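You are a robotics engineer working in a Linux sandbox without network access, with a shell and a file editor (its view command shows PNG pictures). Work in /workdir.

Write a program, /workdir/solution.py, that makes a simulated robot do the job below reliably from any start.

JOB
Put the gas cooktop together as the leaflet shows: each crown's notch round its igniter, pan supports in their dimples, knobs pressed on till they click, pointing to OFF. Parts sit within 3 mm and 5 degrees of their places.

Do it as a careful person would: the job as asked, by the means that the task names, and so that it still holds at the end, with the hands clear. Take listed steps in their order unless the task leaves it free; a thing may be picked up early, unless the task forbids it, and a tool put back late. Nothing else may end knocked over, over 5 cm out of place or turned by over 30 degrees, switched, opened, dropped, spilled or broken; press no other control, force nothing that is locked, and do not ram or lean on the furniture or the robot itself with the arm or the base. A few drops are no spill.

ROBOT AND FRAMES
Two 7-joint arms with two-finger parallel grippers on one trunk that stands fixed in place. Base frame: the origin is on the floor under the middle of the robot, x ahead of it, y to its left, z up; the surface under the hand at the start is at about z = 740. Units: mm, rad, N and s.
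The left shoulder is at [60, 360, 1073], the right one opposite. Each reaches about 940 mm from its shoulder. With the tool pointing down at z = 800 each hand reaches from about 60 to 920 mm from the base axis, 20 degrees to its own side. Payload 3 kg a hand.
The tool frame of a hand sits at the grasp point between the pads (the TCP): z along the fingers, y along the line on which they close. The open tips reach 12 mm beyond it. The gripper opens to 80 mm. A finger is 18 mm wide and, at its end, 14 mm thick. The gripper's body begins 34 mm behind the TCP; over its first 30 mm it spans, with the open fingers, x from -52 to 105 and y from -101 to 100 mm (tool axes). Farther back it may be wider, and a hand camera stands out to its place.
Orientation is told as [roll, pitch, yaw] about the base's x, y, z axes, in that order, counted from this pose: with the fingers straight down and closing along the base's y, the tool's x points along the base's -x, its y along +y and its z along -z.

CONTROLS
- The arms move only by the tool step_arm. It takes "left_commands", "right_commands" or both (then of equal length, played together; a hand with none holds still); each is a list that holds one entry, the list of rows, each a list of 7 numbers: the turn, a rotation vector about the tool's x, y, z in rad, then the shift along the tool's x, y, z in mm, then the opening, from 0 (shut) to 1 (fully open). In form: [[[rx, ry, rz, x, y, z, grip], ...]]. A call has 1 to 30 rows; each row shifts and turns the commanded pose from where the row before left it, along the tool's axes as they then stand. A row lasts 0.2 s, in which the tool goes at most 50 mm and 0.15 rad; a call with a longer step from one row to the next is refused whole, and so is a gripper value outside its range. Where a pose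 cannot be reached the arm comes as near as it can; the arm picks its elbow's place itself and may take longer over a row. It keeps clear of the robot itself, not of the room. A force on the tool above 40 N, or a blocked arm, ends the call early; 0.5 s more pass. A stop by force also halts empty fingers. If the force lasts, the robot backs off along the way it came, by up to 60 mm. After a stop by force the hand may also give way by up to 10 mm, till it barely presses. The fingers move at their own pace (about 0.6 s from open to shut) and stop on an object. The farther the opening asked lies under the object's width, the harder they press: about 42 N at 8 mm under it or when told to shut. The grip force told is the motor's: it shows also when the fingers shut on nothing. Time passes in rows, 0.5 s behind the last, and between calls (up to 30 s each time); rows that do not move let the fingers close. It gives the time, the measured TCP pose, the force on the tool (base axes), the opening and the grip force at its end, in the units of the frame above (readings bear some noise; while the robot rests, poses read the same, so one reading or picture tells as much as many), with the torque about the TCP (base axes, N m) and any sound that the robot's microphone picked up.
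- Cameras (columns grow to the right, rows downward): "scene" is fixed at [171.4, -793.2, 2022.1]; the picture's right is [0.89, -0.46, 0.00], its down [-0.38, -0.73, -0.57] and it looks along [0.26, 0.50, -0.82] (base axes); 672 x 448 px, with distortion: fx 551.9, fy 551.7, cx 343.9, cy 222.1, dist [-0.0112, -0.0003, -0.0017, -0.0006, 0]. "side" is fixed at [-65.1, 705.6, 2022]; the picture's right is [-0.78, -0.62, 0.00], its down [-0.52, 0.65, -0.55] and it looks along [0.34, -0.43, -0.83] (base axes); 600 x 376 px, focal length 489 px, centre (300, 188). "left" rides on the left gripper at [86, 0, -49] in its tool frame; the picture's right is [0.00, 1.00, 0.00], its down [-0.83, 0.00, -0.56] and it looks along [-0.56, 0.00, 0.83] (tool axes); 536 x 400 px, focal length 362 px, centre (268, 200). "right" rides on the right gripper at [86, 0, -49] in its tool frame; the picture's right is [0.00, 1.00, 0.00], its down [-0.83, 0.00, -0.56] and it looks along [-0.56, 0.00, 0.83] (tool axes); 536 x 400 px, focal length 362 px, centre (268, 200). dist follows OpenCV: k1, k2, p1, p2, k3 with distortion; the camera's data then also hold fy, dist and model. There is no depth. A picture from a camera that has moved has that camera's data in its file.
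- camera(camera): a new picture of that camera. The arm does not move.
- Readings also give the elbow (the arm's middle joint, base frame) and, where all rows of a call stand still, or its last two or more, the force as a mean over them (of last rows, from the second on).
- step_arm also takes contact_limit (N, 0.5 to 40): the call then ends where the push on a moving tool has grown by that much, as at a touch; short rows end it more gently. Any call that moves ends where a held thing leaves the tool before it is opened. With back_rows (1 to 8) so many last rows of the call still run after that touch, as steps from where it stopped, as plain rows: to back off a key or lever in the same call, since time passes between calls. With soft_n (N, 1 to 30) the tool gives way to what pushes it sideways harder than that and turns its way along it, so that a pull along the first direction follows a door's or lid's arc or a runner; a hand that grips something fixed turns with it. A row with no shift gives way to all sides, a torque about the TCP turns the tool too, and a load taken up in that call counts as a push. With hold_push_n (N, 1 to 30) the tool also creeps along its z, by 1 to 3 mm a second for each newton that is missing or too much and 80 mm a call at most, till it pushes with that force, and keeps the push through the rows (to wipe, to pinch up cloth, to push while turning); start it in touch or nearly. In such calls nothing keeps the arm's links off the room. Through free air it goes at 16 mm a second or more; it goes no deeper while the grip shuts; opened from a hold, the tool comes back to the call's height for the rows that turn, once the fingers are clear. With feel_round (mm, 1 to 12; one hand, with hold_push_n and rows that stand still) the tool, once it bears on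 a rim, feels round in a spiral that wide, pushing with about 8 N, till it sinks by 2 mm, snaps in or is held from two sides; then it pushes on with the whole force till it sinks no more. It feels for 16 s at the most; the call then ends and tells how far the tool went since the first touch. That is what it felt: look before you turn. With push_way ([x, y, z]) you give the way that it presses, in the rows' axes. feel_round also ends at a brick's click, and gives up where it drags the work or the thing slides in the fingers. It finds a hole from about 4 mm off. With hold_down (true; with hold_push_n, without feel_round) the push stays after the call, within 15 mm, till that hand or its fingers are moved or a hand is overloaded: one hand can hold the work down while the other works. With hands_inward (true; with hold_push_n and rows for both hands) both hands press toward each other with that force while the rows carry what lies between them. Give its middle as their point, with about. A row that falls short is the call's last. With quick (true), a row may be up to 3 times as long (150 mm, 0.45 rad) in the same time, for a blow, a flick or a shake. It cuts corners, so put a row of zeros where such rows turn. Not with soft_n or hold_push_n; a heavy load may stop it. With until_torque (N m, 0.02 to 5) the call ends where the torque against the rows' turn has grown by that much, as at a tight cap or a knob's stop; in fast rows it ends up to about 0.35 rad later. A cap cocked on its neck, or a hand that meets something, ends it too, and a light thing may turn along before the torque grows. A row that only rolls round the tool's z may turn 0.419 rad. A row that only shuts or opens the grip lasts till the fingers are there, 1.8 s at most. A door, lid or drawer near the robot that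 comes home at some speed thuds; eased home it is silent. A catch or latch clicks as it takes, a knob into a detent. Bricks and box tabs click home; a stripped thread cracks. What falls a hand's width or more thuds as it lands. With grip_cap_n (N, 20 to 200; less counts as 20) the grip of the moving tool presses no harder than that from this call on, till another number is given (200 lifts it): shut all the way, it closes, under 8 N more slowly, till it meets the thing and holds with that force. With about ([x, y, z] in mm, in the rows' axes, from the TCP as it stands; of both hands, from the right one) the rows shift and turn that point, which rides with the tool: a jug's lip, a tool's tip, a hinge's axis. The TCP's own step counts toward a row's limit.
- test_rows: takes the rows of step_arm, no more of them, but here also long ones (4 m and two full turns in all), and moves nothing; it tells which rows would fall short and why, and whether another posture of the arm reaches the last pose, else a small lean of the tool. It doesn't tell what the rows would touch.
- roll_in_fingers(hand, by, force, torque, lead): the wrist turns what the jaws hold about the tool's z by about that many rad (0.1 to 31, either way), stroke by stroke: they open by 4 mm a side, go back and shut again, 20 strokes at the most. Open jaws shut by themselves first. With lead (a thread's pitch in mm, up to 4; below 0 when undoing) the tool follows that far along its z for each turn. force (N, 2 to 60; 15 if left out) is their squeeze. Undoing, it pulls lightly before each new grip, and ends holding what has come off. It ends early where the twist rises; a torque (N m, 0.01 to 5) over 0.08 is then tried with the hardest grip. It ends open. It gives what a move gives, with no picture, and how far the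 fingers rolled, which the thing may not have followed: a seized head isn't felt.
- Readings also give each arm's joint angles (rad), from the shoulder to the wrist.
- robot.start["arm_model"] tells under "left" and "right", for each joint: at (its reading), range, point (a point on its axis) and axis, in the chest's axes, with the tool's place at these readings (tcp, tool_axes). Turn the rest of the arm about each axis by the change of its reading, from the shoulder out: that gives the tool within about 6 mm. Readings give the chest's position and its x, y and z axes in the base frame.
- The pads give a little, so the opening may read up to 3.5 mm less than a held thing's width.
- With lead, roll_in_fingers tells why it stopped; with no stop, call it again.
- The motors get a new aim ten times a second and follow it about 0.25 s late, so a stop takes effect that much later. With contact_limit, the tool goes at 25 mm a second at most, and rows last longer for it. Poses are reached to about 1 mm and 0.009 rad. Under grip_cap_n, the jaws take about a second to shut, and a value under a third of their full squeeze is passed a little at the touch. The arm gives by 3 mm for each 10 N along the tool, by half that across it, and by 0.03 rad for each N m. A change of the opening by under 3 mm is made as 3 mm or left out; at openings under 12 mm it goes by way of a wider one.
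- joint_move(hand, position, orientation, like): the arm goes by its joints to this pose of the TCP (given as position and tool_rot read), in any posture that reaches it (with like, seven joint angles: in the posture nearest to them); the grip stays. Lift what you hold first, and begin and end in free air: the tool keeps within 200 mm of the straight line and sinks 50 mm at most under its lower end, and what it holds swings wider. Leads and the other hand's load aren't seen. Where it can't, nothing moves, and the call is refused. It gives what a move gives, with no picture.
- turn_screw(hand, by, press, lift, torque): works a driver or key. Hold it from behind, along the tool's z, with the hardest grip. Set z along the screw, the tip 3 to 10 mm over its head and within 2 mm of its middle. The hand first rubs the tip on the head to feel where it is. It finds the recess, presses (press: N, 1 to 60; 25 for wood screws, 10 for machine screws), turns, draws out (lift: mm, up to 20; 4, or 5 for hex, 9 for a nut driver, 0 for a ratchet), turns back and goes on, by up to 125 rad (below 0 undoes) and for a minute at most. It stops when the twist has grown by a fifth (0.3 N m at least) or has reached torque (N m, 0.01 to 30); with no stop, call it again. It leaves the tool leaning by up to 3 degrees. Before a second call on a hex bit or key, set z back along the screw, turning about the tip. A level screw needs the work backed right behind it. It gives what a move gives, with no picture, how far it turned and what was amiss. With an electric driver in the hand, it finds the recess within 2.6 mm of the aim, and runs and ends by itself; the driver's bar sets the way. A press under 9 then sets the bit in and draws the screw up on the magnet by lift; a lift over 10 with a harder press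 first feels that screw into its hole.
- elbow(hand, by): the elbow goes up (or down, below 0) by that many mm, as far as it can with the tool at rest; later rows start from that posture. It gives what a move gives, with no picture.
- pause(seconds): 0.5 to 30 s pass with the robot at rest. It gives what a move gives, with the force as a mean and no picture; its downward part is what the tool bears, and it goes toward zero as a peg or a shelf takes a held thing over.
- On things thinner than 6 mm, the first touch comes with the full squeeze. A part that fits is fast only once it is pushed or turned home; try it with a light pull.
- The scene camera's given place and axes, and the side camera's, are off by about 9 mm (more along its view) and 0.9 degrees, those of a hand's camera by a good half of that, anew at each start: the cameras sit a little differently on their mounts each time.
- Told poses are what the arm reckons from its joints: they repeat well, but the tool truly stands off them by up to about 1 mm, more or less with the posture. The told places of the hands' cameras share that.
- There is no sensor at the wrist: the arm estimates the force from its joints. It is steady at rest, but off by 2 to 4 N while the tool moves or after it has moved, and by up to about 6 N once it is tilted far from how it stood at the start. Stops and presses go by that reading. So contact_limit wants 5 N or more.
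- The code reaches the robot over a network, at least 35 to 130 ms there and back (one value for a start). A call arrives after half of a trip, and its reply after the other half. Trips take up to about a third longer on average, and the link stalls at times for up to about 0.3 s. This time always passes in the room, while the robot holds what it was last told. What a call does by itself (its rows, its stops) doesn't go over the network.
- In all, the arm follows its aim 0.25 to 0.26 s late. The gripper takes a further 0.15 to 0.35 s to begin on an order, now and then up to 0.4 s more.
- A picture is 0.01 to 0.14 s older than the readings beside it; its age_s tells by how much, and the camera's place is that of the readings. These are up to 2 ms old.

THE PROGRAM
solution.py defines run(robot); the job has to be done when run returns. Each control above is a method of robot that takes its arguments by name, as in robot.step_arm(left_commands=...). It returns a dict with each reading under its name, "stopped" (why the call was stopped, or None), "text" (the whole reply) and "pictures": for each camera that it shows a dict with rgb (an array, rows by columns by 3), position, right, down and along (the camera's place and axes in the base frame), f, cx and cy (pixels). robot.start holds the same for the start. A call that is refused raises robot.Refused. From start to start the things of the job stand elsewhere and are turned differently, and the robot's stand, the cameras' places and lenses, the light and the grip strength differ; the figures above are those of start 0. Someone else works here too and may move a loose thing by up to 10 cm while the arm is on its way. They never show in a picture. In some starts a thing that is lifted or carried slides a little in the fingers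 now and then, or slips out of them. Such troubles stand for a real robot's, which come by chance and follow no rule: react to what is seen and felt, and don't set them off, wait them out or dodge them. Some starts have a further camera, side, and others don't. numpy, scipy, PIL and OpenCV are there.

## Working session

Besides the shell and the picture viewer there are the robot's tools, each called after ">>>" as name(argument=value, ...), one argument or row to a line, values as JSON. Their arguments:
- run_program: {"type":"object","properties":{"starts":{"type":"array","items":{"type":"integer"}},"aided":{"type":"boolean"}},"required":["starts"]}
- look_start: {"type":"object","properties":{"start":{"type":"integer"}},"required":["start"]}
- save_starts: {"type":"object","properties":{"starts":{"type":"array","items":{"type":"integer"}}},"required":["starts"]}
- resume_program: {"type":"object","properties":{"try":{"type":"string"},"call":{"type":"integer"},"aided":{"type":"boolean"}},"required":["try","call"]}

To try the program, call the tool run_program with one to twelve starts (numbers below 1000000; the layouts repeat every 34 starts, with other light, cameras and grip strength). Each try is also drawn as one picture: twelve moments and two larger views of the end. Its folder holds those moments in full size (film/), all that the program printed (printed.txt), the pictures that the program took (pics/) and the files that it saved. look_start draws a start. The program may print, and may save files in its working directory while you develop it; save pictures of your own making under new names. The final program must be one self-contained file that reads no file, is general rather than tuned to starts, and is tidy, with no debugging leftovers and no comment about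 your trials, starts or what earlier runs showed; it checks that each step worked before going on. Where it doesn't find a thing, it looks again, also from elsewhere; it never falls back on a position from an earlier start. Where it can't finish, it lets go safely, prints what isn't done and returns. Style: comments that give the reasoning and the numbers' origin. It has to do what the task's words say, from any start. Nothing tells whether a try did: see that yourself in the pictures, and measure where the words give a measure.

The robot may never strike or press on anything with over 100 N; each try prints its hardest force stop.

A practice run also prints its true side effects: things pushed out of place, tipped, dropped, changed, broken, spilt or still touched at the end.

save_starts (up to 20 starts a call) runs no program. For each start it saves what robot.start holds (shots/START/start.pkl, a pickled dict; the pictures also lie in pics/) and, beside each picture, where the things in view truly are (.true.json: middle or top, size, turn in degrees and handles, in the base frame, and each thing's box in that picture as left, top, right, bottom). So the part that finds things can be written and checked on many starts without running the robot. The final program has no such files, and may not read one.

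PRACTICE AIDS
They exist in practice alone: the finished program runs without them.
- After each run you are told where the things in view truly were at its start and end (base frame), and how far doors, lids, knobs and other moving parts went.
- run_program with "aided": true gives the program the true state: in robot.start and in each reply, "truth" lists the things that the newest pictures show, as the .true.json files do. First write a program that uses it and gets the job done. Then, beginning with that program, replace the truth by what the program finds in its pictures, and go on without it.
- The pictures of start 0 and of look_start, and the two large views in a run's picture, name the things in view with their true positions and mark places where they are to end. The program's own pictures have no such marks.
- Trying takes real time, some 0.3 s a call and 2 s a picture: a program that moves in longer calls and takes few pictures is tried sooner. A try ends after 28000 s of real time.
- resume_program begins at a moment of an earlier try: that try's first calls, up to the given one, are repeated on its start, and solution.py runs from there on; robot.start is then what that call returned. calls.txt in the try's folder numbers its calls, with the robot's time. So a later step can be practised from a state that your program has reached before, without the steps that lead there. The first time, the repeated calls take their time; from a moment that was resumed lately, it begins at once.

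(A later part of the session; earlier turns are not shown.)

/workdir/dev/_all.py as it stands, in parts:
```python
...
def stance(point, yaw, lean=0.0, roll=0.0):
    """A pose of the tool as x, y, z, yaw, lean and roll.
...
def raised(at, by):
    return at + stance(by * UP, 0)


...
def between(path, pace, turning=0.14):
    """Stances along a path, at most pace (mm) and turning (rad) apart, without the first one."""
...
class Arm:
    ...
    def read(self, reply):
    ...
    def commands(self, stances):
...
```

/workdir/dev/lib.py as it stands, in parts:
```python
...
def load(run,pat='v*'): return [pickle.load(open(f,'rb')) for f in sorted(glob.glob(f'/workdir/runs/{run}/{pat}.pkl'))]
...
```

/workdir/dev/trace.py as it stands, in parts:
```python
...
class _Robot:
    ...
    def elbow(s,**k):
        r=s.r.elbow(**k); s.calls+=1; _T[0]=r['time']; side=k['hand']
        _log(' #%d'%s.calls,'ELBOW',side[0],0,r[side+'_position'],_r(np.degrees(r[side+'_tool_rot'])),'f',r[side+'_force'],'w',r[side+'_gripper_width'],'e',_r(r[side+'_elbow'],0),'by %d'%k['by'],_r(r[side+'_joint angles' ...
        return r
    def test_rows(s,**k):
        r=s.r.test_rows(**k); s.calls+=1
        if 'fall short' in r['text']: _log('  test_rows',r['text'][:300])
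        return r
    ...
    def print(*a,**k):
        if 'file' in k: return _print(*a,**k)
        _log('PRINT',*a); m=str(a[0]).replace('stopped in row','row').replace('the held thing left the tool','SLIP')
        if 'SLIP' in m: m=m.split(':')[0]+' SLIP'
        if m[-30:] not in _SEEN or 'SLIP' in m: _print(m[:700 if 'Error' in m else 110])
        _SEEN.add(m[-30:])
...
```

View /workdir/v/a.png

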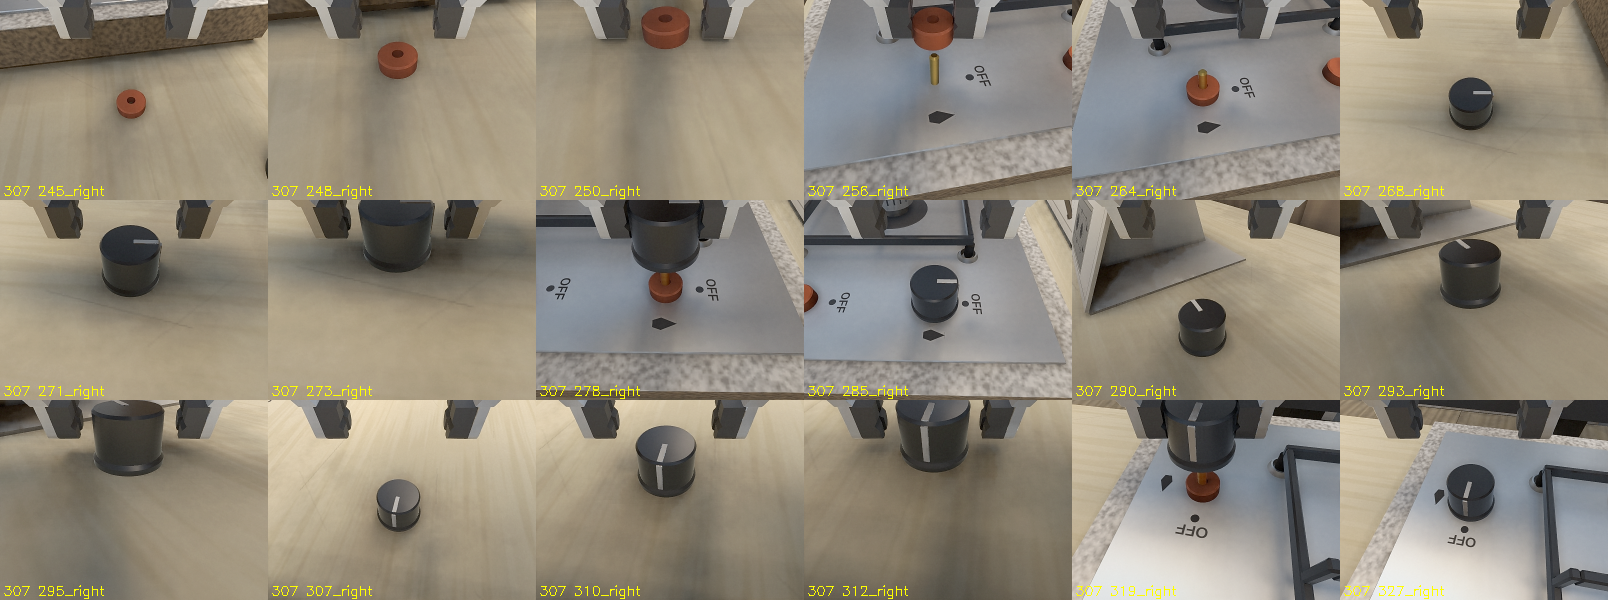

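View /workdir/v/b.png

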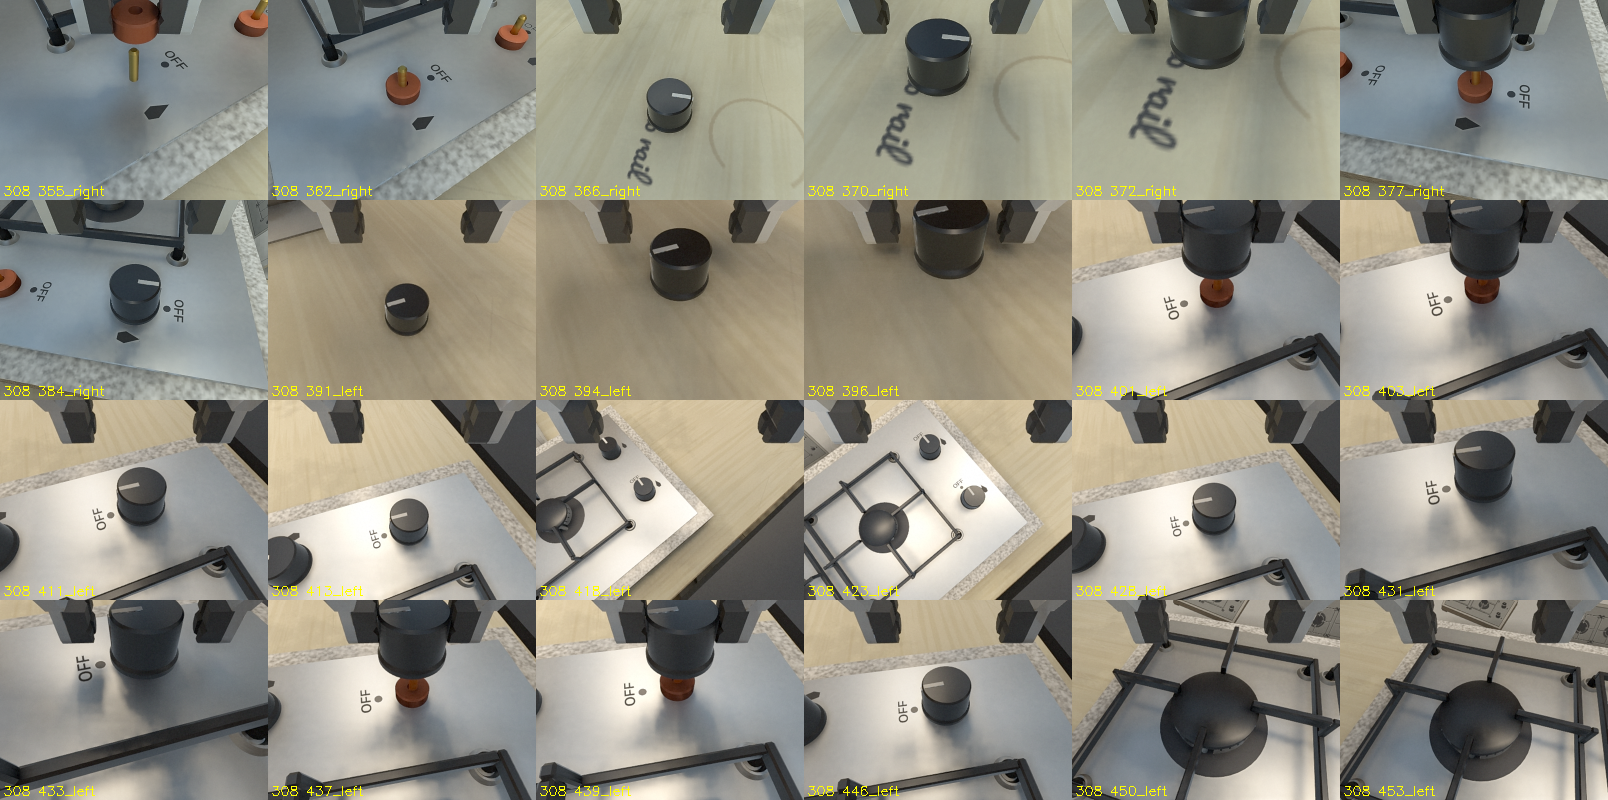

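View /workdir/v/c.png

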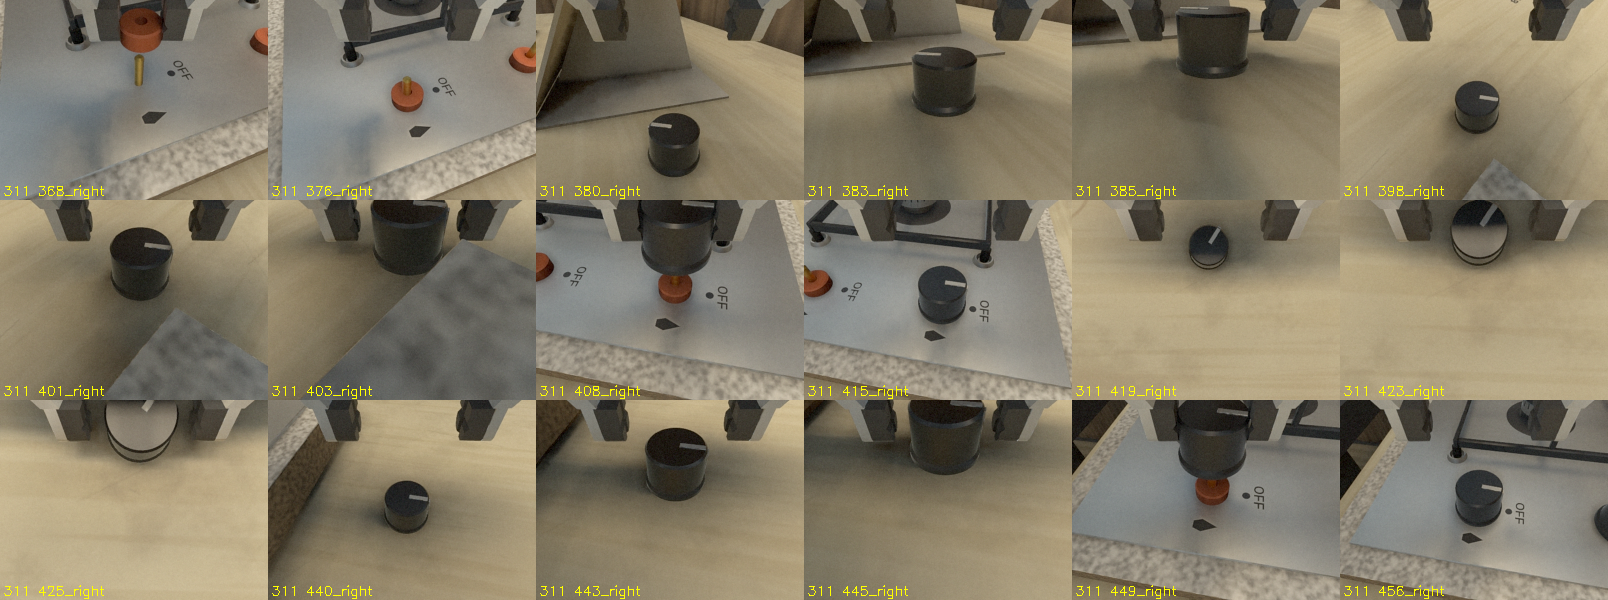

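>>> run_program(
  starts=[318,319,320,321,322,323,324,325,326,327,328,329],
  aided=false,
)

```text
start 318: the program ran to its end; ended at 454 s after 318 calls; force stops 0; side effects: none; picture: runs/041_start318/film.png
truly, at the start (base frame, mm): large burner crown middle [759.0, 323.0, 751.0], turned 1.0 degrees; large burner cap middle [637.0, 377.0, 746.0], turned -31.0 degrees; pan support middle [467.0, 337.0, 762.0], turned -98.0 degrees; spindle seal middle [900.0, -362.0, 744.0], turned -110.0 degrees; small burner crown middle [684.0, -342.0, 751.0], turned -131.0 degrees; small burner cap middle [564.0, -579.0, 746.0], turned -162.0 degrees; pan support middle [488.0, -433.0, 762.0], turned 176.0 degrees; spindle seal middle [787.0, -482.0, 744.0], turned 103.0 degrees; cooktop knob middle [668.0, -542.0, 753.0], turned 38.0 degrees; cooktop knob middle [775.0, -418.0, 753.0], turned -15.0 degrees
truly, at the end (base frame, mm): large burner crown middle [555.0, 110.0, 804.0], turned -90.0 degrees; large burner cap middle [555.0, 110.0, 816.0], turned -51.0 degrees; pan support middle [555.0, 110.0, 812.0], turned -90.0 degrees; small burner crown middle [556.0, -85.0, 804.0], turned -90.0 degrees; small burner cap middle [555.0, -85.0, 816.0], turned -82.0 degrees; pan support middle [554.0, -84.0, 812.0], turned 180.0 degrees; spindle seal middle [610.0, -228.0, 794.0], turned -138.0 degrees; cooktop knob middle [500.0, -228.0, 805.0], turned -90.0 degrees; cooktop knob middle [610.0, -228.0, 805.0], turned -91.0 degrees
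The cooktop is put together.

start 319: the program ran to its end; ended at 423 s after 298 calls; force stops 0; side effects: none; picture: runs/041_start319/film.png
truly, at the start (base frame, mm): large burner crown middle [367.0, 451.0, 751.0], turned 44.0 degrees; large burner cap middle [586.0, 582.0, 746.0], turned -12.0 degrees; pan support middle [428.0, 617.0, 762.0], turned -89.0 degrees; spindle seal middle [716.0, -258.0, 744.0], turned 16.0 degrees; small burner crown middle [686.0, -417.0, 751.0], turned -126.0 degrees; small burner cap middle [546.0, -361.0, 746.0], turned 14.0 degrees; pan support middle [301.0, -273.0, 762.0], turned -113.0 degrees; spindle seal middle [531.0, -250.0, 744.0], turned 64.0 degrees; cooktop knob middle [596.0, -142.0, 753.0], turned 164.0 degrees; cooktop knob middle [496.0, -192.0, 753.0], turned -72.0 degrees; leaflet middle [721.0, 141.0, 873.0], turned -97.0 degrees
truly, at the end (base frame, mm): large burner crown middle [405.0, 260.0, 804.0], turned -90.0 degrees; large burner cap middle [404.0, 260.0, 816.0], turned -53.0 degrees; pan support middle [405.0, 260.0, 812.0], turned -90.0 degrees; small burner crown middle [406.0, 65.0, 804.0], turned -90.0 degrees; small burner cap middle [405.0, 65.0, 816.0], turned 74.0 degrees; pan support middle [405.0, 65.0, 812.0], turned 180.0 degrees; spindle seal middle [350.0, -77.0, 794.0], turned 164.0 degrees; cooktop knob middle [350.0, -78.0, 805.0], turned -90.0 degrees; cooktop knob middle [460.0, -78.0, 805.0], turned -90.0 degrees
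The cooktop is put together.

start 320: the program ran to its end; ended at 474 s after 331 calls; force stops 0; side effects: none; picture: runs/041_start320/film.png
truly, at the start (base frame, mm): large burner crown middle [732.0, 377.0, 751.0], turned 48.0 degrees; large burner cap middle [732.0, 622.0, 746.0], turned -176.0 degrees; pan support middle [525.0, 443.0, 762.0], turned -81.0 degrees; spindle seal middle [768.0, -368.0, 744.0], turned -44.0 degrees; small burner crown middle [659.0, -232.0, 751.0], turned -172.0 degrees; small burner cap middle [749.0, -437.0, 746.0], turned -10.0 degrees; pan support middle [467.0, -326.0, 762.0], turned -90.0 degrees; spindle seal middle [723.0, -280.0, 744.0], turned 169.0 degrees; cooktop knob middle [884.0, -235.0, 753.0], turned 162.0 degrees; cooktop knob middle [649.0, -382.0, 753.0], turned -161.0 degrees; leaflet middle [860.0, 25.0, 873.0], turned -92.0 degrees
truly, at the end (base frame, mm): large burner crown middle [555.0, 211.0, 804.0], turned -89.0 degrees; large burner cap middle [555.0, 210.0, 816.0], turned 145.0 degrees; pan support middle [556.0, 210.0, 812.0], turned -90.0 degrees; spindle seal middle [610.0, -128.0, 794.0], turned 35.0 degrees; small burner crown middle [556.0, 15.0, 804.0], turned -90.0 degrees; small burner cap middle [555.0, 15.0, 816.0], turned -10.0 degrees; pan support middle [555.0, 15.0, 812.0], turned 0.0 degrees; spindle seal middle [500.0, -127.0, 794.0], turned 168.0 degrees; cooktop knob middle [500.0, -128.0, 805.0], turned -90.0 degrees; cooktop knob middle [610.0, -128.0, 805.0], turned -90.0 degrees
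far knob: the knob has been moved
The cooktop is put together.

start 321: the program ran to its end; ended at 531 s after 732 calls; force stops 0; side effects: none; picture: runs/041_start321/film.png
truly, at the start (base frame, mm): large burner crown middle [647.0, 508.0, 751.0], turned 85.0 degrees; large burner cap middle [498.0, 569.0, 746.0], turned -113.0 degrees; pan support middle [312.0, 560.0, 762.0], turned -174.0 degrees; spindle seal middle [781.0, -119.0, 744.0], turned 35.0 degrees; small burner crown middle [602.0, -456.0, 751.0], turned -159.0 degrees; small burner cap middle [464.0, -406.0, 746.0], turned 93.0 degrees; pan support middle [311.0, -259.0, 762.0], turned -102.0 degrees; spindle seal middle [550.0, -224.0, 744.0], turned 121.0 degrees; cooktop knob middle [525.0, -319.0, 753.0], turned 120.0 degrees; cooktop knob middle [640.0, -113.0, 753.0], turned 7.0 degrees; leaflet middle [768.0, 176.0, 873.0], turned -77.0 degrees
truly, at the end (base frame, mm): large burner crown middle [405.0, 260.0, 804.0], turned -91.0 degrees; large burner cap middle [406.0, 260.0, 816.0], turned -153.0 degrees; pan support middle [405.0, 260.0, 812.0], turned 90.0 degrees; spindle seal middle [781.0, -119.0, 744.0], turned 35.0 degrees; small burner crown middle [406.0, 65.0, 804.0], turned -90.0 degrees; small burner cap middle [406.0, 65.0, 816.0], turned 153.0 degrees; pan support middle [311.0, -260.0, 762.0], turned -102.0 degrees; spindle seal middle [550.0, -224.0, 744.0], turned 121.0 degrees; cooktop knob middle [525.0, -319.0, 753.0], turned 120.0 degrees; cooktop knob middle [640.0, -113.0, 753.0], turned 7.0 degrees
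port over the small burner: the right arm finds no free way
pan support over the small burner: the right arm finds no free way
pan support over the small burner: the right arm finds no free way
pan support over the small burner: the right arm finds no free way
pan support over the small burner: the right arm finds no free way
far seal: the right arm finds no free way
far seal: the right arm finds no free way
far seal: the right arm finds no free way
far seal: the right arm finds no free way
far seal: the right arm finds no free way
far seal: the right arm finds no free way
far seal: the right arm finds no free way
far seal: the right arm finds no free way
far seal: the right arm finds no free way
far seal: the right arm finds no free way
far seal: the right arm finds no free way
far seal: the right arm finds no free way
far seal: the right arm finds no free way
far seal: the right arm finds no free way
far seal: the right arm finds no free way
near seal: the right arm finds no free way
near seal: the right arm finds no free way
near seal: the right arm finds no free way
near seal: the right arm finds no free way
near seal: the right arm finds no free way
near seal: the right arm finds no free way
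near seal: the right arm finds no free way
near seal: the right arm finds no free way
near seal: the right arm finds no free way
near seal: the right arm finds no free way
near seal: the right arm finds no free way
near seal: the right arm finds no free way
near seal: the right arm finds no free way
near seal: the right arm finds no free way
near seal: the right arm finds no free way
last look: the right arm finds no free way
last look: the right arm finds no free way
last look: the right arm finds no free way
last look: the right arm finds no free way
last look: the right arm finds no free way
last look: the right arm finds no free way
last look: the right arm finds no free way
last look: the right arm finds no free way
last look: the right arm finds no free way
last look: the right arm finds no free way
last look: the right arm finds no free way
last look: the right arm finds no free way
leaflet: the right arm finds no free way
leaflet: the right arm finds no free way
leaflet: the right arm finds no free way
withdrawing: the right arm finds no free way
withdrawing: the right arm finds no free way
withdrawing: the right arm finds no free way
Not done: pan support over the small burner, far seal, near seal, far knob, near knob, the leaflet isn't back in its place

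start 322: the program ran to its end; ended at 477 s after 326 calls; force stops 0; side effects: none; picture: runs/041_start322/film.png
truly, at the start (base frame, mm): large burner crown middle [636.0, 282.0, 751.0], turned 25.0 degrees; large burner cap middle [743.0, 237.0, 746.0], turned -98.0 degrees; pan support middle [423.0, 279.0, 762.0], turned 180.0 degrees; spindle seal middle [856.0, -476.0, 744.0], turned -158.0 degrees; small burner crown middle [645.0, -396.0, 751.0], turned -34.0 degrees; small burner cap middle [624.0, -521.0, 746.0], turned 123.0 degrees; pan support middle [445.0, -536.0, 762.0], turned 106.0 degrees; spindle seal middle [721.0, -598.0, 744.0], turned 20.0 degrees; cooktop knob middle [845.0, -561.0, 753.0], turned -54.0 degrees; cooktop knob middle [359.0, -378.0, 753.0], turned -130.0 degrees; leaflet middle [828.0, -51.0, 873.0], turned -90.0 degrees
truly, at the end (base frame, mm): large burner crown middle [506.0, 60.0, 804.0], turned -90.0 degrees; large burner cap middle [505.0, 60.0, 816.0], turned -38.0 degrees; pan support middle [505.0, 60.0, 812.0], turned -180.0 degrees; spindle seal middle [450.0, -279.0, 794.0], turned -79.0 degrees; small burner crown middle [505.0, -135.0, 804.0], turned -90.0 degrees; small burner cap middle [504.0, -135.0, 816.0], turned 163.0 degrees; pan support middle [505.0, -135.0, 812.0], turned 180.0 degrees; spindle seal middle [560.0, -278.0, 794.0], turned -20.0 degrees; cooktop knob middle [450.0, -278.0, 805.0], turned -91.0 degrees; cooktop knob middle [560.0, -278.0, 805.0], turned -89.0 degrees
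The cooktop is put together.

start 323: the program ran to its end; ended at 510 s after 343 calls; force stops 0; side effects: none; picture: runs/041_start323/film.png
truly, at the start (base frame, mm): large burner crown middle [595.0, 483.0, 751.0], turned 88.0 degrees; large burner cap middle [484.0, 503.0, 746.0], turned -145.0 degrees; pan support middle [311.0, 516.0, 762.0], turned -98.0 degrees; spindle seal middle [525.0, -257.0, 744.0], turned -139.0 degrees; small burner crown middle [336.0, -174.0, 751.0], turned 89.0 degrees; small burner cap middle [615.0, -421.0, 746.0], turned -48.0 degrees; pan support middle [337.0, -359.0, 762.0], turned 37.0 degrees; spindle seal middle [631.0, -266.0, 744.0], turned 17.0 degrees; cooktop knob middle [882.0, -225.0, 753.0], turned 9.0 degrees; cooktop knob middle [647.0, -345.0, 753.0], turned 90.0 degrees; leaflet middle [769.0, 133.0, 873.0], turned -108.0 degrees
truly, at the end (base frame, mm): large burner crown middle [406.0, 260.0, 804.0], turned -91.0 degrees; large burner cap middle [405.0, 260.0, 816.0], turned 175.0 degrees; pan support middle [405.0, 260.0, 812.0], turned 180.0 degrees; spindle seal middle [460.0, -78.0, 794.0], turned -99.0 degrees; small burner crown middle [405.0, 65.0, 804.0], turned -91.0 degrees; small burner cap middle [404.0, 65.0, 816.0], turned -8.0 degrees; pan support middle [404.0, 65.0, 812.0], turned 90.0 degrees; spindle seal middle [350.0, -78.0, 794.0], turned 97.0 degrees; cooktop knob middle [350.0, -78.0, 805.0], turned -90.0 degrees; cooktop knob middle [460.0, -78.0, 805.0], turned -90.0 degrees
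small crown: the small crown has been moved
The cooktop is put together.

start 324: the program ran to its end; ended at 442 s after 312 calls; force stops 0; side effects: none; picture: runs/041_start324/film.png
truly, at the start (base frame, mm): large burner crown middle [750.0, 282.0, 751.0], turned -47.0 degrees; large burner cap middle [634.0, 427.0, 746.0], turned 103.0 degrees; pan support middle [409.0, 409.0, 762.0], turned -166.0 degrees; spindle seal middle [613.0, -353.0, 744.0], turned 79.0 degrees; small burner crown middle [614.0, -474.0, 751.0], turned -45.0 degrees; small burner cap middle [797.0, -331.0, 746.0], turned 160.0 degrees; pan support middle [406.0, -476.0, 762.0], turned 177.0 degrees; spindle seal middle [579.0, -552.0, 744.0], turned 165.0 degrees; cooktop knob middle [756.0, -432.0, 753.0], turned 162.0 degrees; cooktop knob middle [877.0, -422.0, 753.0], turned -170.0 degrees
truly, at the end (base frame, mm): large burner crown middle [506.0, 110.0, 804.0], turned -90.0 degrees; large burner cap middle [505.0, 110.0, 816.0], turned 63.0 degrees; pan support middle [506.0, 110.0, 812.0], turned -90.0 degrees; small burner crown middle [506.0, -85.0, 804.0], turned -90.0 degrees; small burner cap middle [505.0, -85.0, 816.0], turned 140.0 degrees; pan support middle [505.0, -85.0, 812.0], turned -180.0 degrees; cooktop knob middle [560.0, -228.0, 805.0], turned -90.0 degrees; cooktop knob middle [450.0, -228.0, 805.0], turned -90.0 degrees
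The cooktop is put together.

start 325: the program ran to its end; ended at 560 s after 390 calls; force stops 0; side effects: none; picture: runs/041_start325/film.png
truly, at the start (base frame, mm): large burner crown middle [569.0, 240.0, 751.0], turned 117.0 degrees; large burner cap middle [755.0, 304.0, 746.0], turned -100.0 degrees; pan support middle [470.0, 425.0, 762.0], turned 178.0 degrees; spindle seal middle [767.0, -297.0, 744.0], turned -25.0 degrees; small burner crown middle [822.0, -546.0, 751.0], turned -123.0 degrees; small burner cap middle [704.0, -470.0, 746.0], turned -110.0 degrees; pan support middle [399.0, -457.0, 762.0], turned 90.0 degrees; spindle seal middle [610.0, -637.0, 744.0], turned -56.0 degrees; cooktop knob middle [570.0, -505.0, 753.0], turned -150.0 degrees; cooktop knob middle [861.0, -325.0, 753.0], turned 145.0 degrees; leaflet middle [856.0, -1.0, 873.0], turned -96.0 degrees
truly, at the end (base frame, mm): large burner crown middle [506.0, 61.0, 804.0], turned -90.0 degrees; large burner cap middle [506.0, 60.0, 816.0], turned -140.0 degrees; pan support middle [505.0, 60.0, 812.0], turned -180.0 degrees; spindle seal middle [450.0, -277.0, 794.0], turned 16.0 degrees; small burner crown middle [505.0, -135.0, 804.0], turned -90.0 degrees; small burner cap middle [505.0, -134.0, 816.0], turned -70.0 degrees; pan support middle [506.0, -135.0, 812.0], turned 89.0 degrees; spindle seal middle [561.0, -278.0, 794.0], turned 65.0 degrees; cooktop knob middle [560.0, -278.0, 805.0], turned -90.0 degrees; cooktop knob middle [450.0, -278.0, 805.0], turned -91.0 degrees
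large crown: the left arm was stopped: stopped in row 7 (left hand): the held thing left the tool; the commanded pose is now the measured one
near knob: the right arm was stopped: stopped in row 6 (right hand): the held thing left the tool; the commanded pose is now the measured one
The cooktop is put together.

start 326: the program ran to its end; ended at 427 s after 313 calls; force stops 0; side effects: none; picture: runs/041_start326/film.png
truly, at the start (base frame, mm): large burner crown middle [513.0, 655.0, 751.0], turned 13.0 degrees; large burner cap middle [652.0, 642.0, 746.0], turned -169.0 degrees; pan support middle [321.0, 740.0, 762.0], turned 33.0 degrees; spindle seal middle [587.0, -73.0, 744.0], turned 179.0 degrees; small burner crown middle [768.0, 27.0, 751.0], turned 41.0 degrees; small burner cap middle [662.0, 26.0, 746.0], turned -117.0 degrees; pan support middle [362.0, -103.0, 762.0], turned 164.0 degrees; spindle seal middle [748.0, -79.0, 744.0], turned 111.0 degrees; cooktop knob middle [546.0, -256.0, 753.0], turned 98.0 degrees; cooktop knob middle [687.0, -80.0, 753.0], turned -80.0 degrees; leaflet middle [772.0, 309.0, 873.0], turned -87.0 degrees
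truly, at the end (base frame, mm): large burner crown middle [405.0, 460.0, 804.0], turned -90.0 degrees; large burner cap middle [404.0, 460.0, 816.0], turned -160.0 degrees; pan support middle [405.0, 460.0, 812.0], turned 0.0 degrees; spindle seal middle [460.0, 123.0, 794.0], turned 159.0 degrees; small burner crown middle [405.0, 265.0, 804.0], turned -89.0 degrees; small burner cap middle [405.0, 266.0, 816.0], turned -129.0 degrees; pan support middle [404.0, 266.0, 812.0], turned -90.0 degrees; spindle seal middle [350.0, 122.0, 794.0], turned 151.0 degrees; cooktop knob middle [350.0, 122.0, 805.0], turned -88.0 degrees; cooktop knob middle [460.0, 122.0, 805.0], turned -94.0 degrees; bearing ring middle [580.0, -635.0, 744.0], turned -90.0 degrees; bearing ring middle [560.0, -725.0, 744.0], turned -90.0 degrees; chrome base ring middle [550.0, -815.0, 745.0], turned -90.0 degrees
small cap: the left arm was stopped: stopped in row 16 (left hand): the held thing left the tool; the commanded pose is now the measured one
The cooktop is put together.

start 327: the program ran to its end; ended at 641 s after 415 calls; force stops 0; side effects: none; picture: runs/041_start327/film.png
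truly, at the start (base frame, mm): large burner crown middle [588.0, 450.0, 751.0], turned -77.0 degrees; large burner cap middle [722.0, 496.0, 746.0], turned -108.0 degrees; pan support middle [379.0, 485.0, 762.0], turned -13.0 degrees; spindle seal middle [886.0, -200.0, 744.0], turned -47.0 degrees; small burner crown middle [597.0, -397.0, 751.0], turned 91.0 degrees; small burner cap middle [648.0, -311.0, 746.0], turned -133.0 degrees; pan support middle [416.0, -355.0, 762.0], turned 94.0 degrees; spindle seal middle [736.0, -368.0, 744.0], turned -9.0 degrees; cooktop knob middle [649.0, -135.0, 753.0], turned -51.0 degrees; cooktop knob middle [810.0, -247.0, 753.0], turned 145.0 degrees; leaflet middle [824.0, 99.0, 873.0], turned -92.0 degrees
truly, at the end (base frame, mm): large burner crown middle [455.0, 210.0, 804.0], turned -90.0 degrees; large burner cap middle [455.0, 209.0, 816.0], turned 150.0 degrees; pan support middle [454.0, 210.0, 812.0], turned 0.0 degrees; spindle seal middle [400.0, -128.0, 794.0], turned -48.0 degrees; small burner crown middle [455.0, 16.0, 804.0], turned -90.0 degrees; small burner cap middle [455.0, 15.0, 816.0], turned -73.0 degrees; pan support middle [455.0, 14.0, 812.0], turned 180.0 degrees; spindle seal middle [510.0, -128.0, 794.0], turned 70.0 degrees; cooktop knob middle [400.0, -128.0, 805.0], turned -90.0 degrees; cooktop knob middle [510.0, -128.0, 805.0], turned -90.0 degrees
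large cap: the large cap doesn't sit right
The cooktop is put together.

start 328: the program ran to its end; ended at 704 s after 479 calls; force stops 0; side effects: none; picture: runs/041_start328/film.png
truly, at the start (base frame, mm): large burner crown middle [596.0, 229.0, 751.0], turned -130.0 degrees; large burner cap middle [721.0, 308.0, 746.0], turned 153.0 degrees; pan support middle [420.0, 302.0, 762.0], turned -96.0 degrees; spindle seal middle [823.0, -382.0, 744.0], turned -177.0 degrees; small burner crown middle [707.0, -302.0, 751.0], turned -171.0 degrees; small burner cap middle [806.0, -505.0, 746.0], turned -176.0 degrees; pan support middle [433.0, -442.0, 762.0], turned -92.0 degrees; spindle seal middle [905.0, -408.0, 744.0], turned -153.0 degrees; cooktop knob middle [752.0, -368.0, 753.0], turned 97.0 degrees; cooktop knob middle [616.0, -543.0, 753.0], turned -133.0 degrees; leaflet middle [863.0, -24.0, 873.0], turned -97.0 degrees
truly, at the end (base frame, mm): large burner crown middle [506.0, 60.0, 804.0], turned -89.0 degrees; large burner cap middle [505.0, 61.0, 816.0], turned 113.0 degrees; pan support middle [505.0, 60.0, 812.0], turned 0.0 degrees; spindle seal middle [561.0, -278.0, 794.0], turned 124.0 degrees; small burner crown middle [505.0, -134.0, 804.0], turned -90.0 degrees; small burner cap middle [504.0, -135.0, 816.0], turned -136.0 degrees; pan support middle [505.0, -135.0, 812.0], turned -90.0 degrees; spindle seal middle [451.0, -278.0, 794.0], turned -93.0 degrees; cooktop knob middle [560.0, -278.0, 805.0], turned -90.0 degrees; cooktop knob middle [450.0, -278.0, 805.0], turned -90.0 degrees
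small crown: the right arm was stopped: stopped in row 8 (right hand): the held thing left the tool; the commanded pose is now the measured one
small crown: the small crown has been moved
small crown: the right arm was stopped: stopped in row 5 (right hand): the held thing left the tool; the commanded pose is now the measured one
pan support over the large burner: the right arm was stopped: stopped in row 4 (right hand): the held thing left the tool; the commanded pose is now the measured one
pan support over the large burner: the right arm was stopped: stopped in row 7 (right hand): the held thing left the tool; the commanded pose is now the measured one
pan support over the small burner: the right arm was stopped: stopped in row 3 (right hand): the held thing left the tool; the commanded pose is now the measured one
The cooktop is put together.

start 329: the program ran to its end; ended at 678 s after 443 calls; force stops 0; side effects: none; picture: runs/041_start329/film.png
truly, at the start (base frame, mm): large burner crown middle [619.0, 271.0, 751.0], turned -95.0 degrees; large burner cap middle [573.0, 429.0, 746.0], turned -135.0 degrees; pan support middle [402.0, 359.0, 762.0], turned 87.0 degrees; spindle seal middle [664.0, -289.0, 744.0], turned 94.0 degrees; small burner crown middle [686.0, -361.0, 751.0], turned 161.0 degrees; small burner cap middle [700.0, -444.0, 746.0], turned -87.0 degrees; pan support middle [401.0, -432.0, 762.0], turned -160.0 degrees; spindle seal middle [776.0, -398.0, 744.0], turned 15.0 degrees; cooktop knob middle [833.0, -322.0, 753.0], turned 143.0 degrees; cooktop knob middle [787.0, -474.0, 753.0], turned -86.0 degrees; leaflet middle [758.0, -16.0, 873.0], turned -101.0 degrees
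truly, at the end (base frame, mm): large burner crown middle [455.0, 110.0, 804.0], turned -91.0 degrees; large burner cap middle [455.0, 110.0, 816.0], turned -176.0 degrees; pan support middle [455.0, 110.0, 812.0], turned 90.0 degrees; spindle seal middle [400.0, -228.0, 794.0], turned 92.0 degrees; small burner crown middle [456.0, -85.0, 804.0], turned -90.0 degrees; small burner cap middle [455.0, -85.0, 816.0], turned -111.0 degrees; pan support middle [454.0, -86.0, 812.0], turned 180.0 degrees; spindle seal middle [510.0, -227.0, 794.0], turned 136.0 degrees; cooktop knob middle [400.0, -228.0, 805.0], turned -91.0 degrees; cooktop knob middle [510.0, -228.0, 805.0], turned -90.0 degrees
small cap: the right arm was stopped: stopped in row 12 (right hand): the held thing left the tool; the commanded pose is now the measured one
far knob: the right arm was stopped: stopped in row 12 (right hand): the held thing left the tool; the commanded pose is now the measured one
The cooktop is put together.
```

```bash
cd /workdir; uniq -c runs/041_start321/printed.txt | cut -c1-200; awk '{print $2,$4}' runs/041_start321/calls.txt | uniq -c -f1 | tail -50 | tr '\n' ';'; echo; grep -n -v test_rows runs/041_start321/calls.txt | tail -40 | tr '\n' ';'; ls runs/041_start321/pics | grep png | sort -n | tail -20 | tr '\n' ' '
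```

```text
     15 pan support over the small burner: the right arm finds no free way
     15 far seal: the right arm finds no free way
     15 near seal: the right arm finds no free way
     12 last look: the right arm finds no free way
      3 leaflet: the right arm finds no free way
      3 withdrawing: the right arm finds no free way
      1 Not done: pan support over the small burner, far seal, near seal, far knob, near knob, the leaflet isn't back in its place
      6 411.4 test_rows;      1 413.5 step_arm;      6 415.7 test_rows;      1 417.9 step_arm;     10 420.2 test_rows;      1 422.7 step_arm;     10 425.1 test_rows;      1 427.3 step_arm;     10 429.7 test_rows;      1 432.0 step_arm;      6 434.3 test_rows;      1 436.4 step_arm;     10 438.9 test_rows;      1 441.2 step_arm;     10 443.6 test_rows;      1 445.8 step_arm;     10 448.2 test_rows;      1 450.4 step_arm;     10 452.7 test_rows;      1 455.1 step_arm;      6 457.3 test_rows;      1 459.5 step_arm;     10 461.9 test_rows;      1 464.2 step_arm;     10 466.6 test_rows;      1 468.9 step_arm;     10 471.3 test_rows;      1 473.6 step_arm;     10 476.0 test_rows;      1 478.3 step_arm;     10 480.7 test_rows;      1 483.2 step_arm;     10 485.7 test_rows;      1 488.0 step_arm;     10 490.5 test_rows;      1 492.7 step_arm;     10 495.1 test_rows;      1 497.4 step_arm;     10 499.8 test_rows;      1 502.1 step_arm;     10 504.6 test_rows;      1 507.3 step_arm;     10 509.8 test_rows;      1 512.0 step_arm;     10 514.5 test_rows;      1 516.8 step_arm;     10 519.5 test_rows;      4 522.0 step_arm;      1 527.1 elbow;     24 527.2 test_rows;
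374:374 361.9 s step_arm;381:381 365.8 s step_arm;388:388 369.9 s step_arm;395:395 374.3 s step_arm;402:402 378.7 s step_arm;409:409 383.0 s step_arm;416:416 387.2 s step_arm;423:423 391.4 s step_arm;432:432 395.9 s step_arm;441:441 400.3 s step_arm;449:449 405.0 s step_arm;456:456 409.2 s step_arm;463:463 413.5 s step_arm;470:470 417.9 s step_arm;481:481 422.7 s step_arm;492:492 427.3 s step_arm;503:503 432.0 s step_arm;510:510 436.4 s step_arm;521:521 441.2 s step_arm;532:532 445.8 s step_arm;543:543 450.4 s step_arm;554:554 455.1 s step_arm;561:561 459.5 s step_arm;572:572 464.2 s step_arm;583:583 468.9 s step_arm;594:594 473.6 s step_arm;605:605 478.3 s step_arm;616:616 483.2 s step_arm;627:627 488.0 s step_arm;638:638 492.7 s step_arm;649:649 497.4 s step_arm;660:660 502.1 s step_arm;671:671 507.3 s step_arm;682:682 512.0 s step_arm;693:693 516.8 s step_arm;704:704 522.0 s step_arm;705:705 524.0 s step_arm;706:706 525.2 s step_arm;707:707 526.0 s step_arm;708:708 527.1 s elbow;130_left.png 134_left.png 136_left.png 142_left.png 148_left.png 155_right.png 159_right.png 161_right.png 166_right.png 172_right.png 179_left.png 183_left.png 187_left.png 189_left.png 194_left.png 196_left.png 202_left.png 210_right.png 213_right.png 215_right.png 
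```

View /workdir/runs/041_start321/film.png

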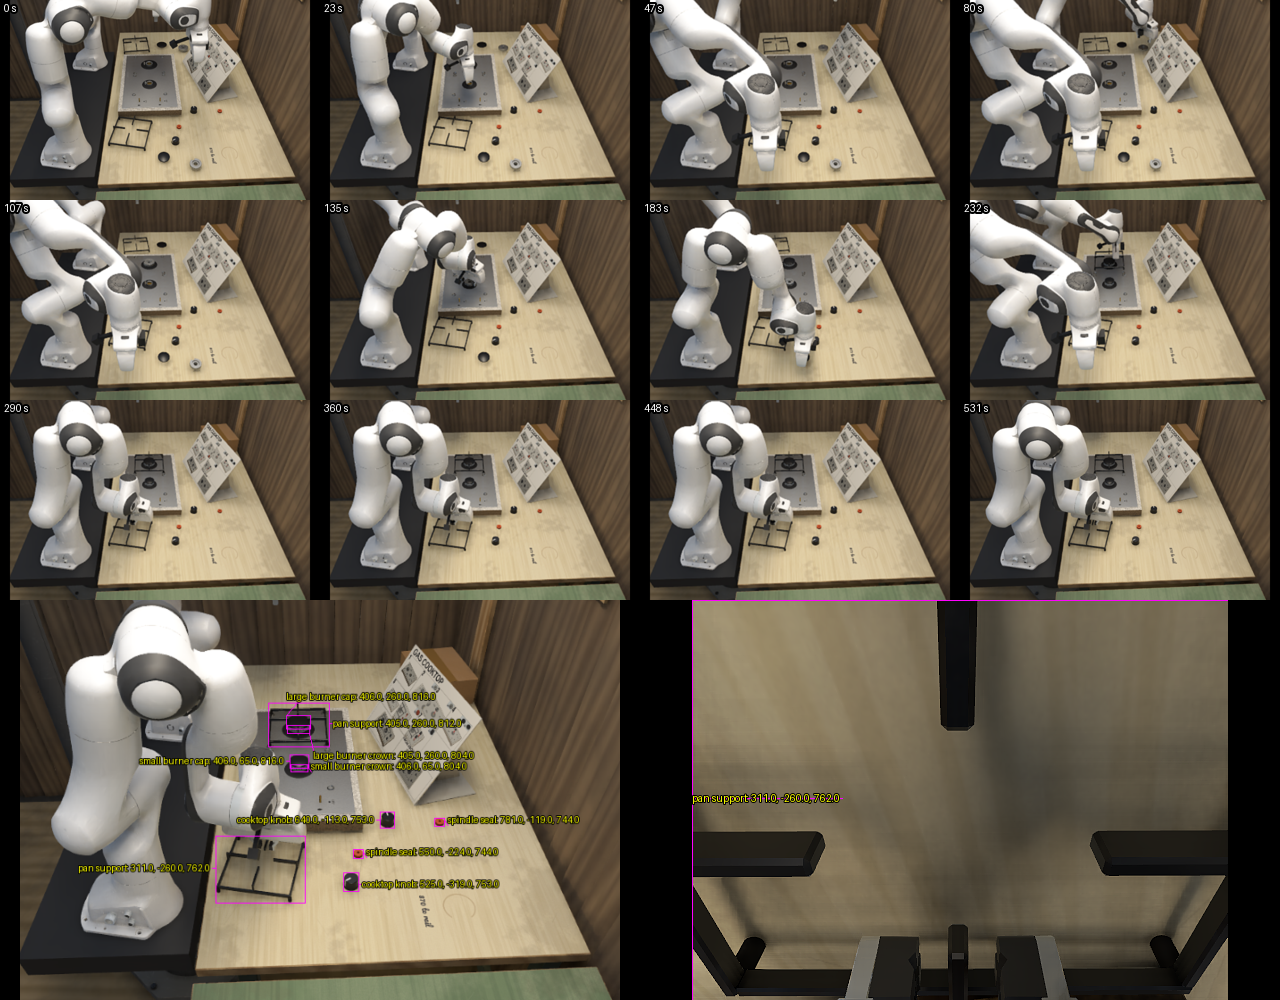

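```bash
cd /workdir && sed -n '188,222p' runs/041_start321/calls.txt | tr '\n' ';'; echo; grep -n -E "TOOK pan support over the small|close_on r|line_up r|ELBOW|test_rows" runs/039_start287/trace.txt | sed -n '1,60p' | cut -c1-200 | grep -B6 -A4 "TOOK pan support over the small"; cat dev/build.py; cat dev/exp5.py
```

```text
188 262.7 s test_rows;189 263.2 s test_rows;190 263.2 s test_rows;191 263.4 s test_rows;192 263.4 s test_rows;193 263.5 s test_rows;194 263.6 s test_rows;195 263.6 s test_rows;196 263.7 s test_rows;197 263.8 s test_rows;198 265.0 s step_arm;199 266.8 s test_rows;200 266.9 s test_rows;201 267.0 s test_rows;202 267.1 s test_rows;203 267.2 s test_rows;204 267.3 s test_rows;205 268.9 s step_arm;206 270.6 s test_rows;207 270.7 s test_rows;208 270.8 s test_rows;209 270.8 s test_rows;210 271.0 s test_rows;211 271.1 s test_rows;212 272.6 s step_arm;213 274.3 s test_rows;214 274.4 s test_rows;215 274.5 s test_rows;216 274.6 s test_rows;217 274.7 s test_rows;218 274.8 s test_rows;219 275.0 s test_rows;220 275.1 s test_rows;221 276.6 s step_arm;222 278.3 s test_rows;
171:  189  #142 line_up r 3  [404.2, 64.5, 840.2] [0.0, -0.4, 49.5] f [1.9, 0.4, -0.7] w 52.6 e [211.0, -236.0, 1334.0]  
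217:  244  #178 ELBOW l 0 [443.6, 259.7, 890.7] [-0.1, 0.6, 0.1] f [-0.9, 1.9, 1.0] w 21.0 e [100.0, 304.0, 1392.0] by 120 [2.5, 0.2, -2.2, 2.7, 0.3, 0.5, 0.1] 
223:  255  #185 close_on r 3  [319.0, -221.5, 856.3] [0.0, 0.1, 78.3] f [-2.0, -0.6, 1.7] w 21.3 e [-82.0, -164.0, 1292.0]  
224:  258  #186 close_on r 12 {'contact_limit': 8} [318.8, -221.2, 808.0] [0.0, 0.1, 77.8] f [-0.1, -1.0, 2.9] w 21.3 e [-36.0, -136.0, 1290.0]  
227:  260  #188 close_on r 7 {'contact_limit': 8} [318.4, -222.2, 786.7] [0.0, -0.3, 78.4] f [0.1, -0.3, 2.1] w 21.3 e [-20.0, -120.0, 1280.0]  
230:  261  #190 close_on r 3 {'contact_limit': 8} [318.9, -221.2, 786.4] [0.1, 0.2, 77.9] f [-0.3, -0.4, 1.6] w 21.3 e [-21.0, -120.0, 1279.0]  
232:  262 TOOK pan support over the small burner right c5.8 [319.2, -221.3, 786.5] [78.2, 0.0, 0.0] direct
233:  264  #192 ELBOW r 0 [319.0, -221.7, 786.3] [0.0, 0.3, 78.0] f [-0.8, -0.2, 1.5] w 5.0 e [123.0, -234.0, 1368.0] by 125 [-1.6, -0.2, 2.4, 2.9, 1.1, 0.2, -1.7] 
234:  271  #194 line_up r 27  [444.0, 65.6, 858.4] [0.2, 0.1, -0.1] f [-0.7, 1.7, -1.9] w 4.8 e [57.0, -101.0, 1271.0]  
239:  272  #196 line_up r 3  [444.1, 64.3, 851.8] [-0.1, 0.5, -0.2] f [-0.5, 1.0, -2.0] w 4.8 e [59.0, -98.0, 1268.0]  
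248:  282  #202 ELBOW r 0 [443.8, 65.1, 890.9] [0.0, 0.7, -0.1] f [-1.9, 0.1, 0.2] w 21.0 e [135.0, -184.0, 1338.0] by 86 [-1.7, -0.4, 2.6, 2.1, 0.3, 0.7, 0.6] 
import glob,sys
src=''.join(open(f).read() for f in sorted(glob.glob('/workdir/src/*.py')))
for extra in sys.argv[1:]: src+='\n\n'+open(extra).read()
open('/workdir/solution.py','w').write(src.rstrip()+'\n')
print(len(src.splitlines()),'lines')
def run(robot):
    arms=[Arm(robot,'right'),Arm(robot,'left')]
    def go(arm,path):
        E=[]
        for at in between([arm.at,*path],90.,.45):
            st=list(between([arm.at,at],45.))+[at]
            r=robot.step_arm(**arm.commands(st)); arm.read(r); E.append(r[arm.side+'_elbow'])
            if r['stopped']: return 'STOP '+r['stopped'][:90]
        E=np.array(E); return 'out%d zmin%d off%.0f'%((E[:,1]*arm.outward).max(),E[:,2].min(),apart(arm.at,path[-1]))+' q'+str(np.round(r[arm.side+'_joint angles'],1).tolist())
    for arm in arms:
        other,=[a for a in arms if a is not arm]
        other.go(stance((340,600*other.outward,1060),0))
        for x,y,spin,yaw in ((430,0,1,0),(430,0,-1,0),(430,-130,1,0),(430,-130,-1,0),(430,-60,1,25),(430,-60,-1,25)):
            yaw=np.radians(yaw); M=np.array([x,y,1040.])
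            face=stance(M,yaw,spin*arm.outward*np.pi/4,-arm.outward*np.pi/2); back=face+stance(55*arm.outward*heading(yaw+np.pi/2),0)
            up=stance(M+(0,260*arm.outward,0),0)
            arm.go(up)
            ok=arm.can_follow([back,face])
            print(arm.side[0],x,y,spin,round(np.degrees(yaw)),ok,*((go(arm,[back,face]),'|',go(arm,[back,up])[:22]) if ok else ()))
```

```bash
cd /workdir && sed -n '168,190p' runs/041_start321/calls.txt | tr '\n' ';'; echo; python - <<'EOF'
import pickle,glob,numpy as np
f=sorted(glob.glob('/workdir/shots/*/start.pkl'))[0]
s=pickle.load(open(f,'rb'))
for side in ('right','left'):
    m=s['arm_model'][side]
    print(side,{k:(np.round(v,2).tolist()) for k,v in m.items()})
EOF
cat > dev/exp6.py <<'EOF'
def run(robot):
    arm=Arm(robot,'right'); arm.grip=0
    print('q',robot.start['right_joint angles'],'elbow',arm.elbow,'at',np.round(arm.at,2))
    def t(name,path):
        st=list(between([arm.at,*path],400.,1.2))
        print(name,robot.test_rows(**arm.commands(st))['text'][:420].replace('\n',' '))
    def tests():
        up=raised(arm.at,72); goal=stance((444,65,858),0)
        t('up20',[raised(arm.at,20)]); t('up',[up]); t('all',[up,goal])
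        t('out',[up,up+stance((100,0,0),0),goal])
    tests()
    for by in (60,60,-60):
        r=robot.elbow(hand='right',by=by); arm.read(r); print('ELBOW',by,r['right_joint angles'],arm.elbow,r['text'][-200:].replace('\n',' '))
        t('all',[raised(arm.at,72),stance((444,65,858),0)])
EOF
python dev/build.py dev/exp6.py
```

```text
168 235.1 s step_arm;169 237.0 s step_arm;170 239.0 s step_arm;171 240.4 s step_arm;172 242.2 s step_arm;173 242.2 s camera;174 244.1 s elbow;175 244.2 s test_rows;176 247.2 s step_arm;177 247.3 s test_rows;178 251.2 s step_arm;179 253.0 s step_arm;180 253.1 s camera;181 254.4 s step_arm;182 257.4 s step_arm;183 257.5 s camera;184 259.6 s step_arm;185 259.7 s camera;186 260.9 s step_arm;187 262.3 s step_arm;188 262.7 s test_rows;189 263.2 s test_rows;190 263.2 s test_rows;
2021 linesTraceback (most recent call last):
  File "<stdin>", line 6, in <module>
    return _wrapfunc(a, 'round', decimals=decimals, out=out)
    return _wrapit(obj, method, *args, **kwds)
    result = getattr(arr, method)(*args, **kwds)
numpy._core._exceptions._UFuncOutputCastingError: Cannot cast ufunc 'multiply' output from dtype('float64') to dtype('bool') with casting rule 'same_kind'
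```

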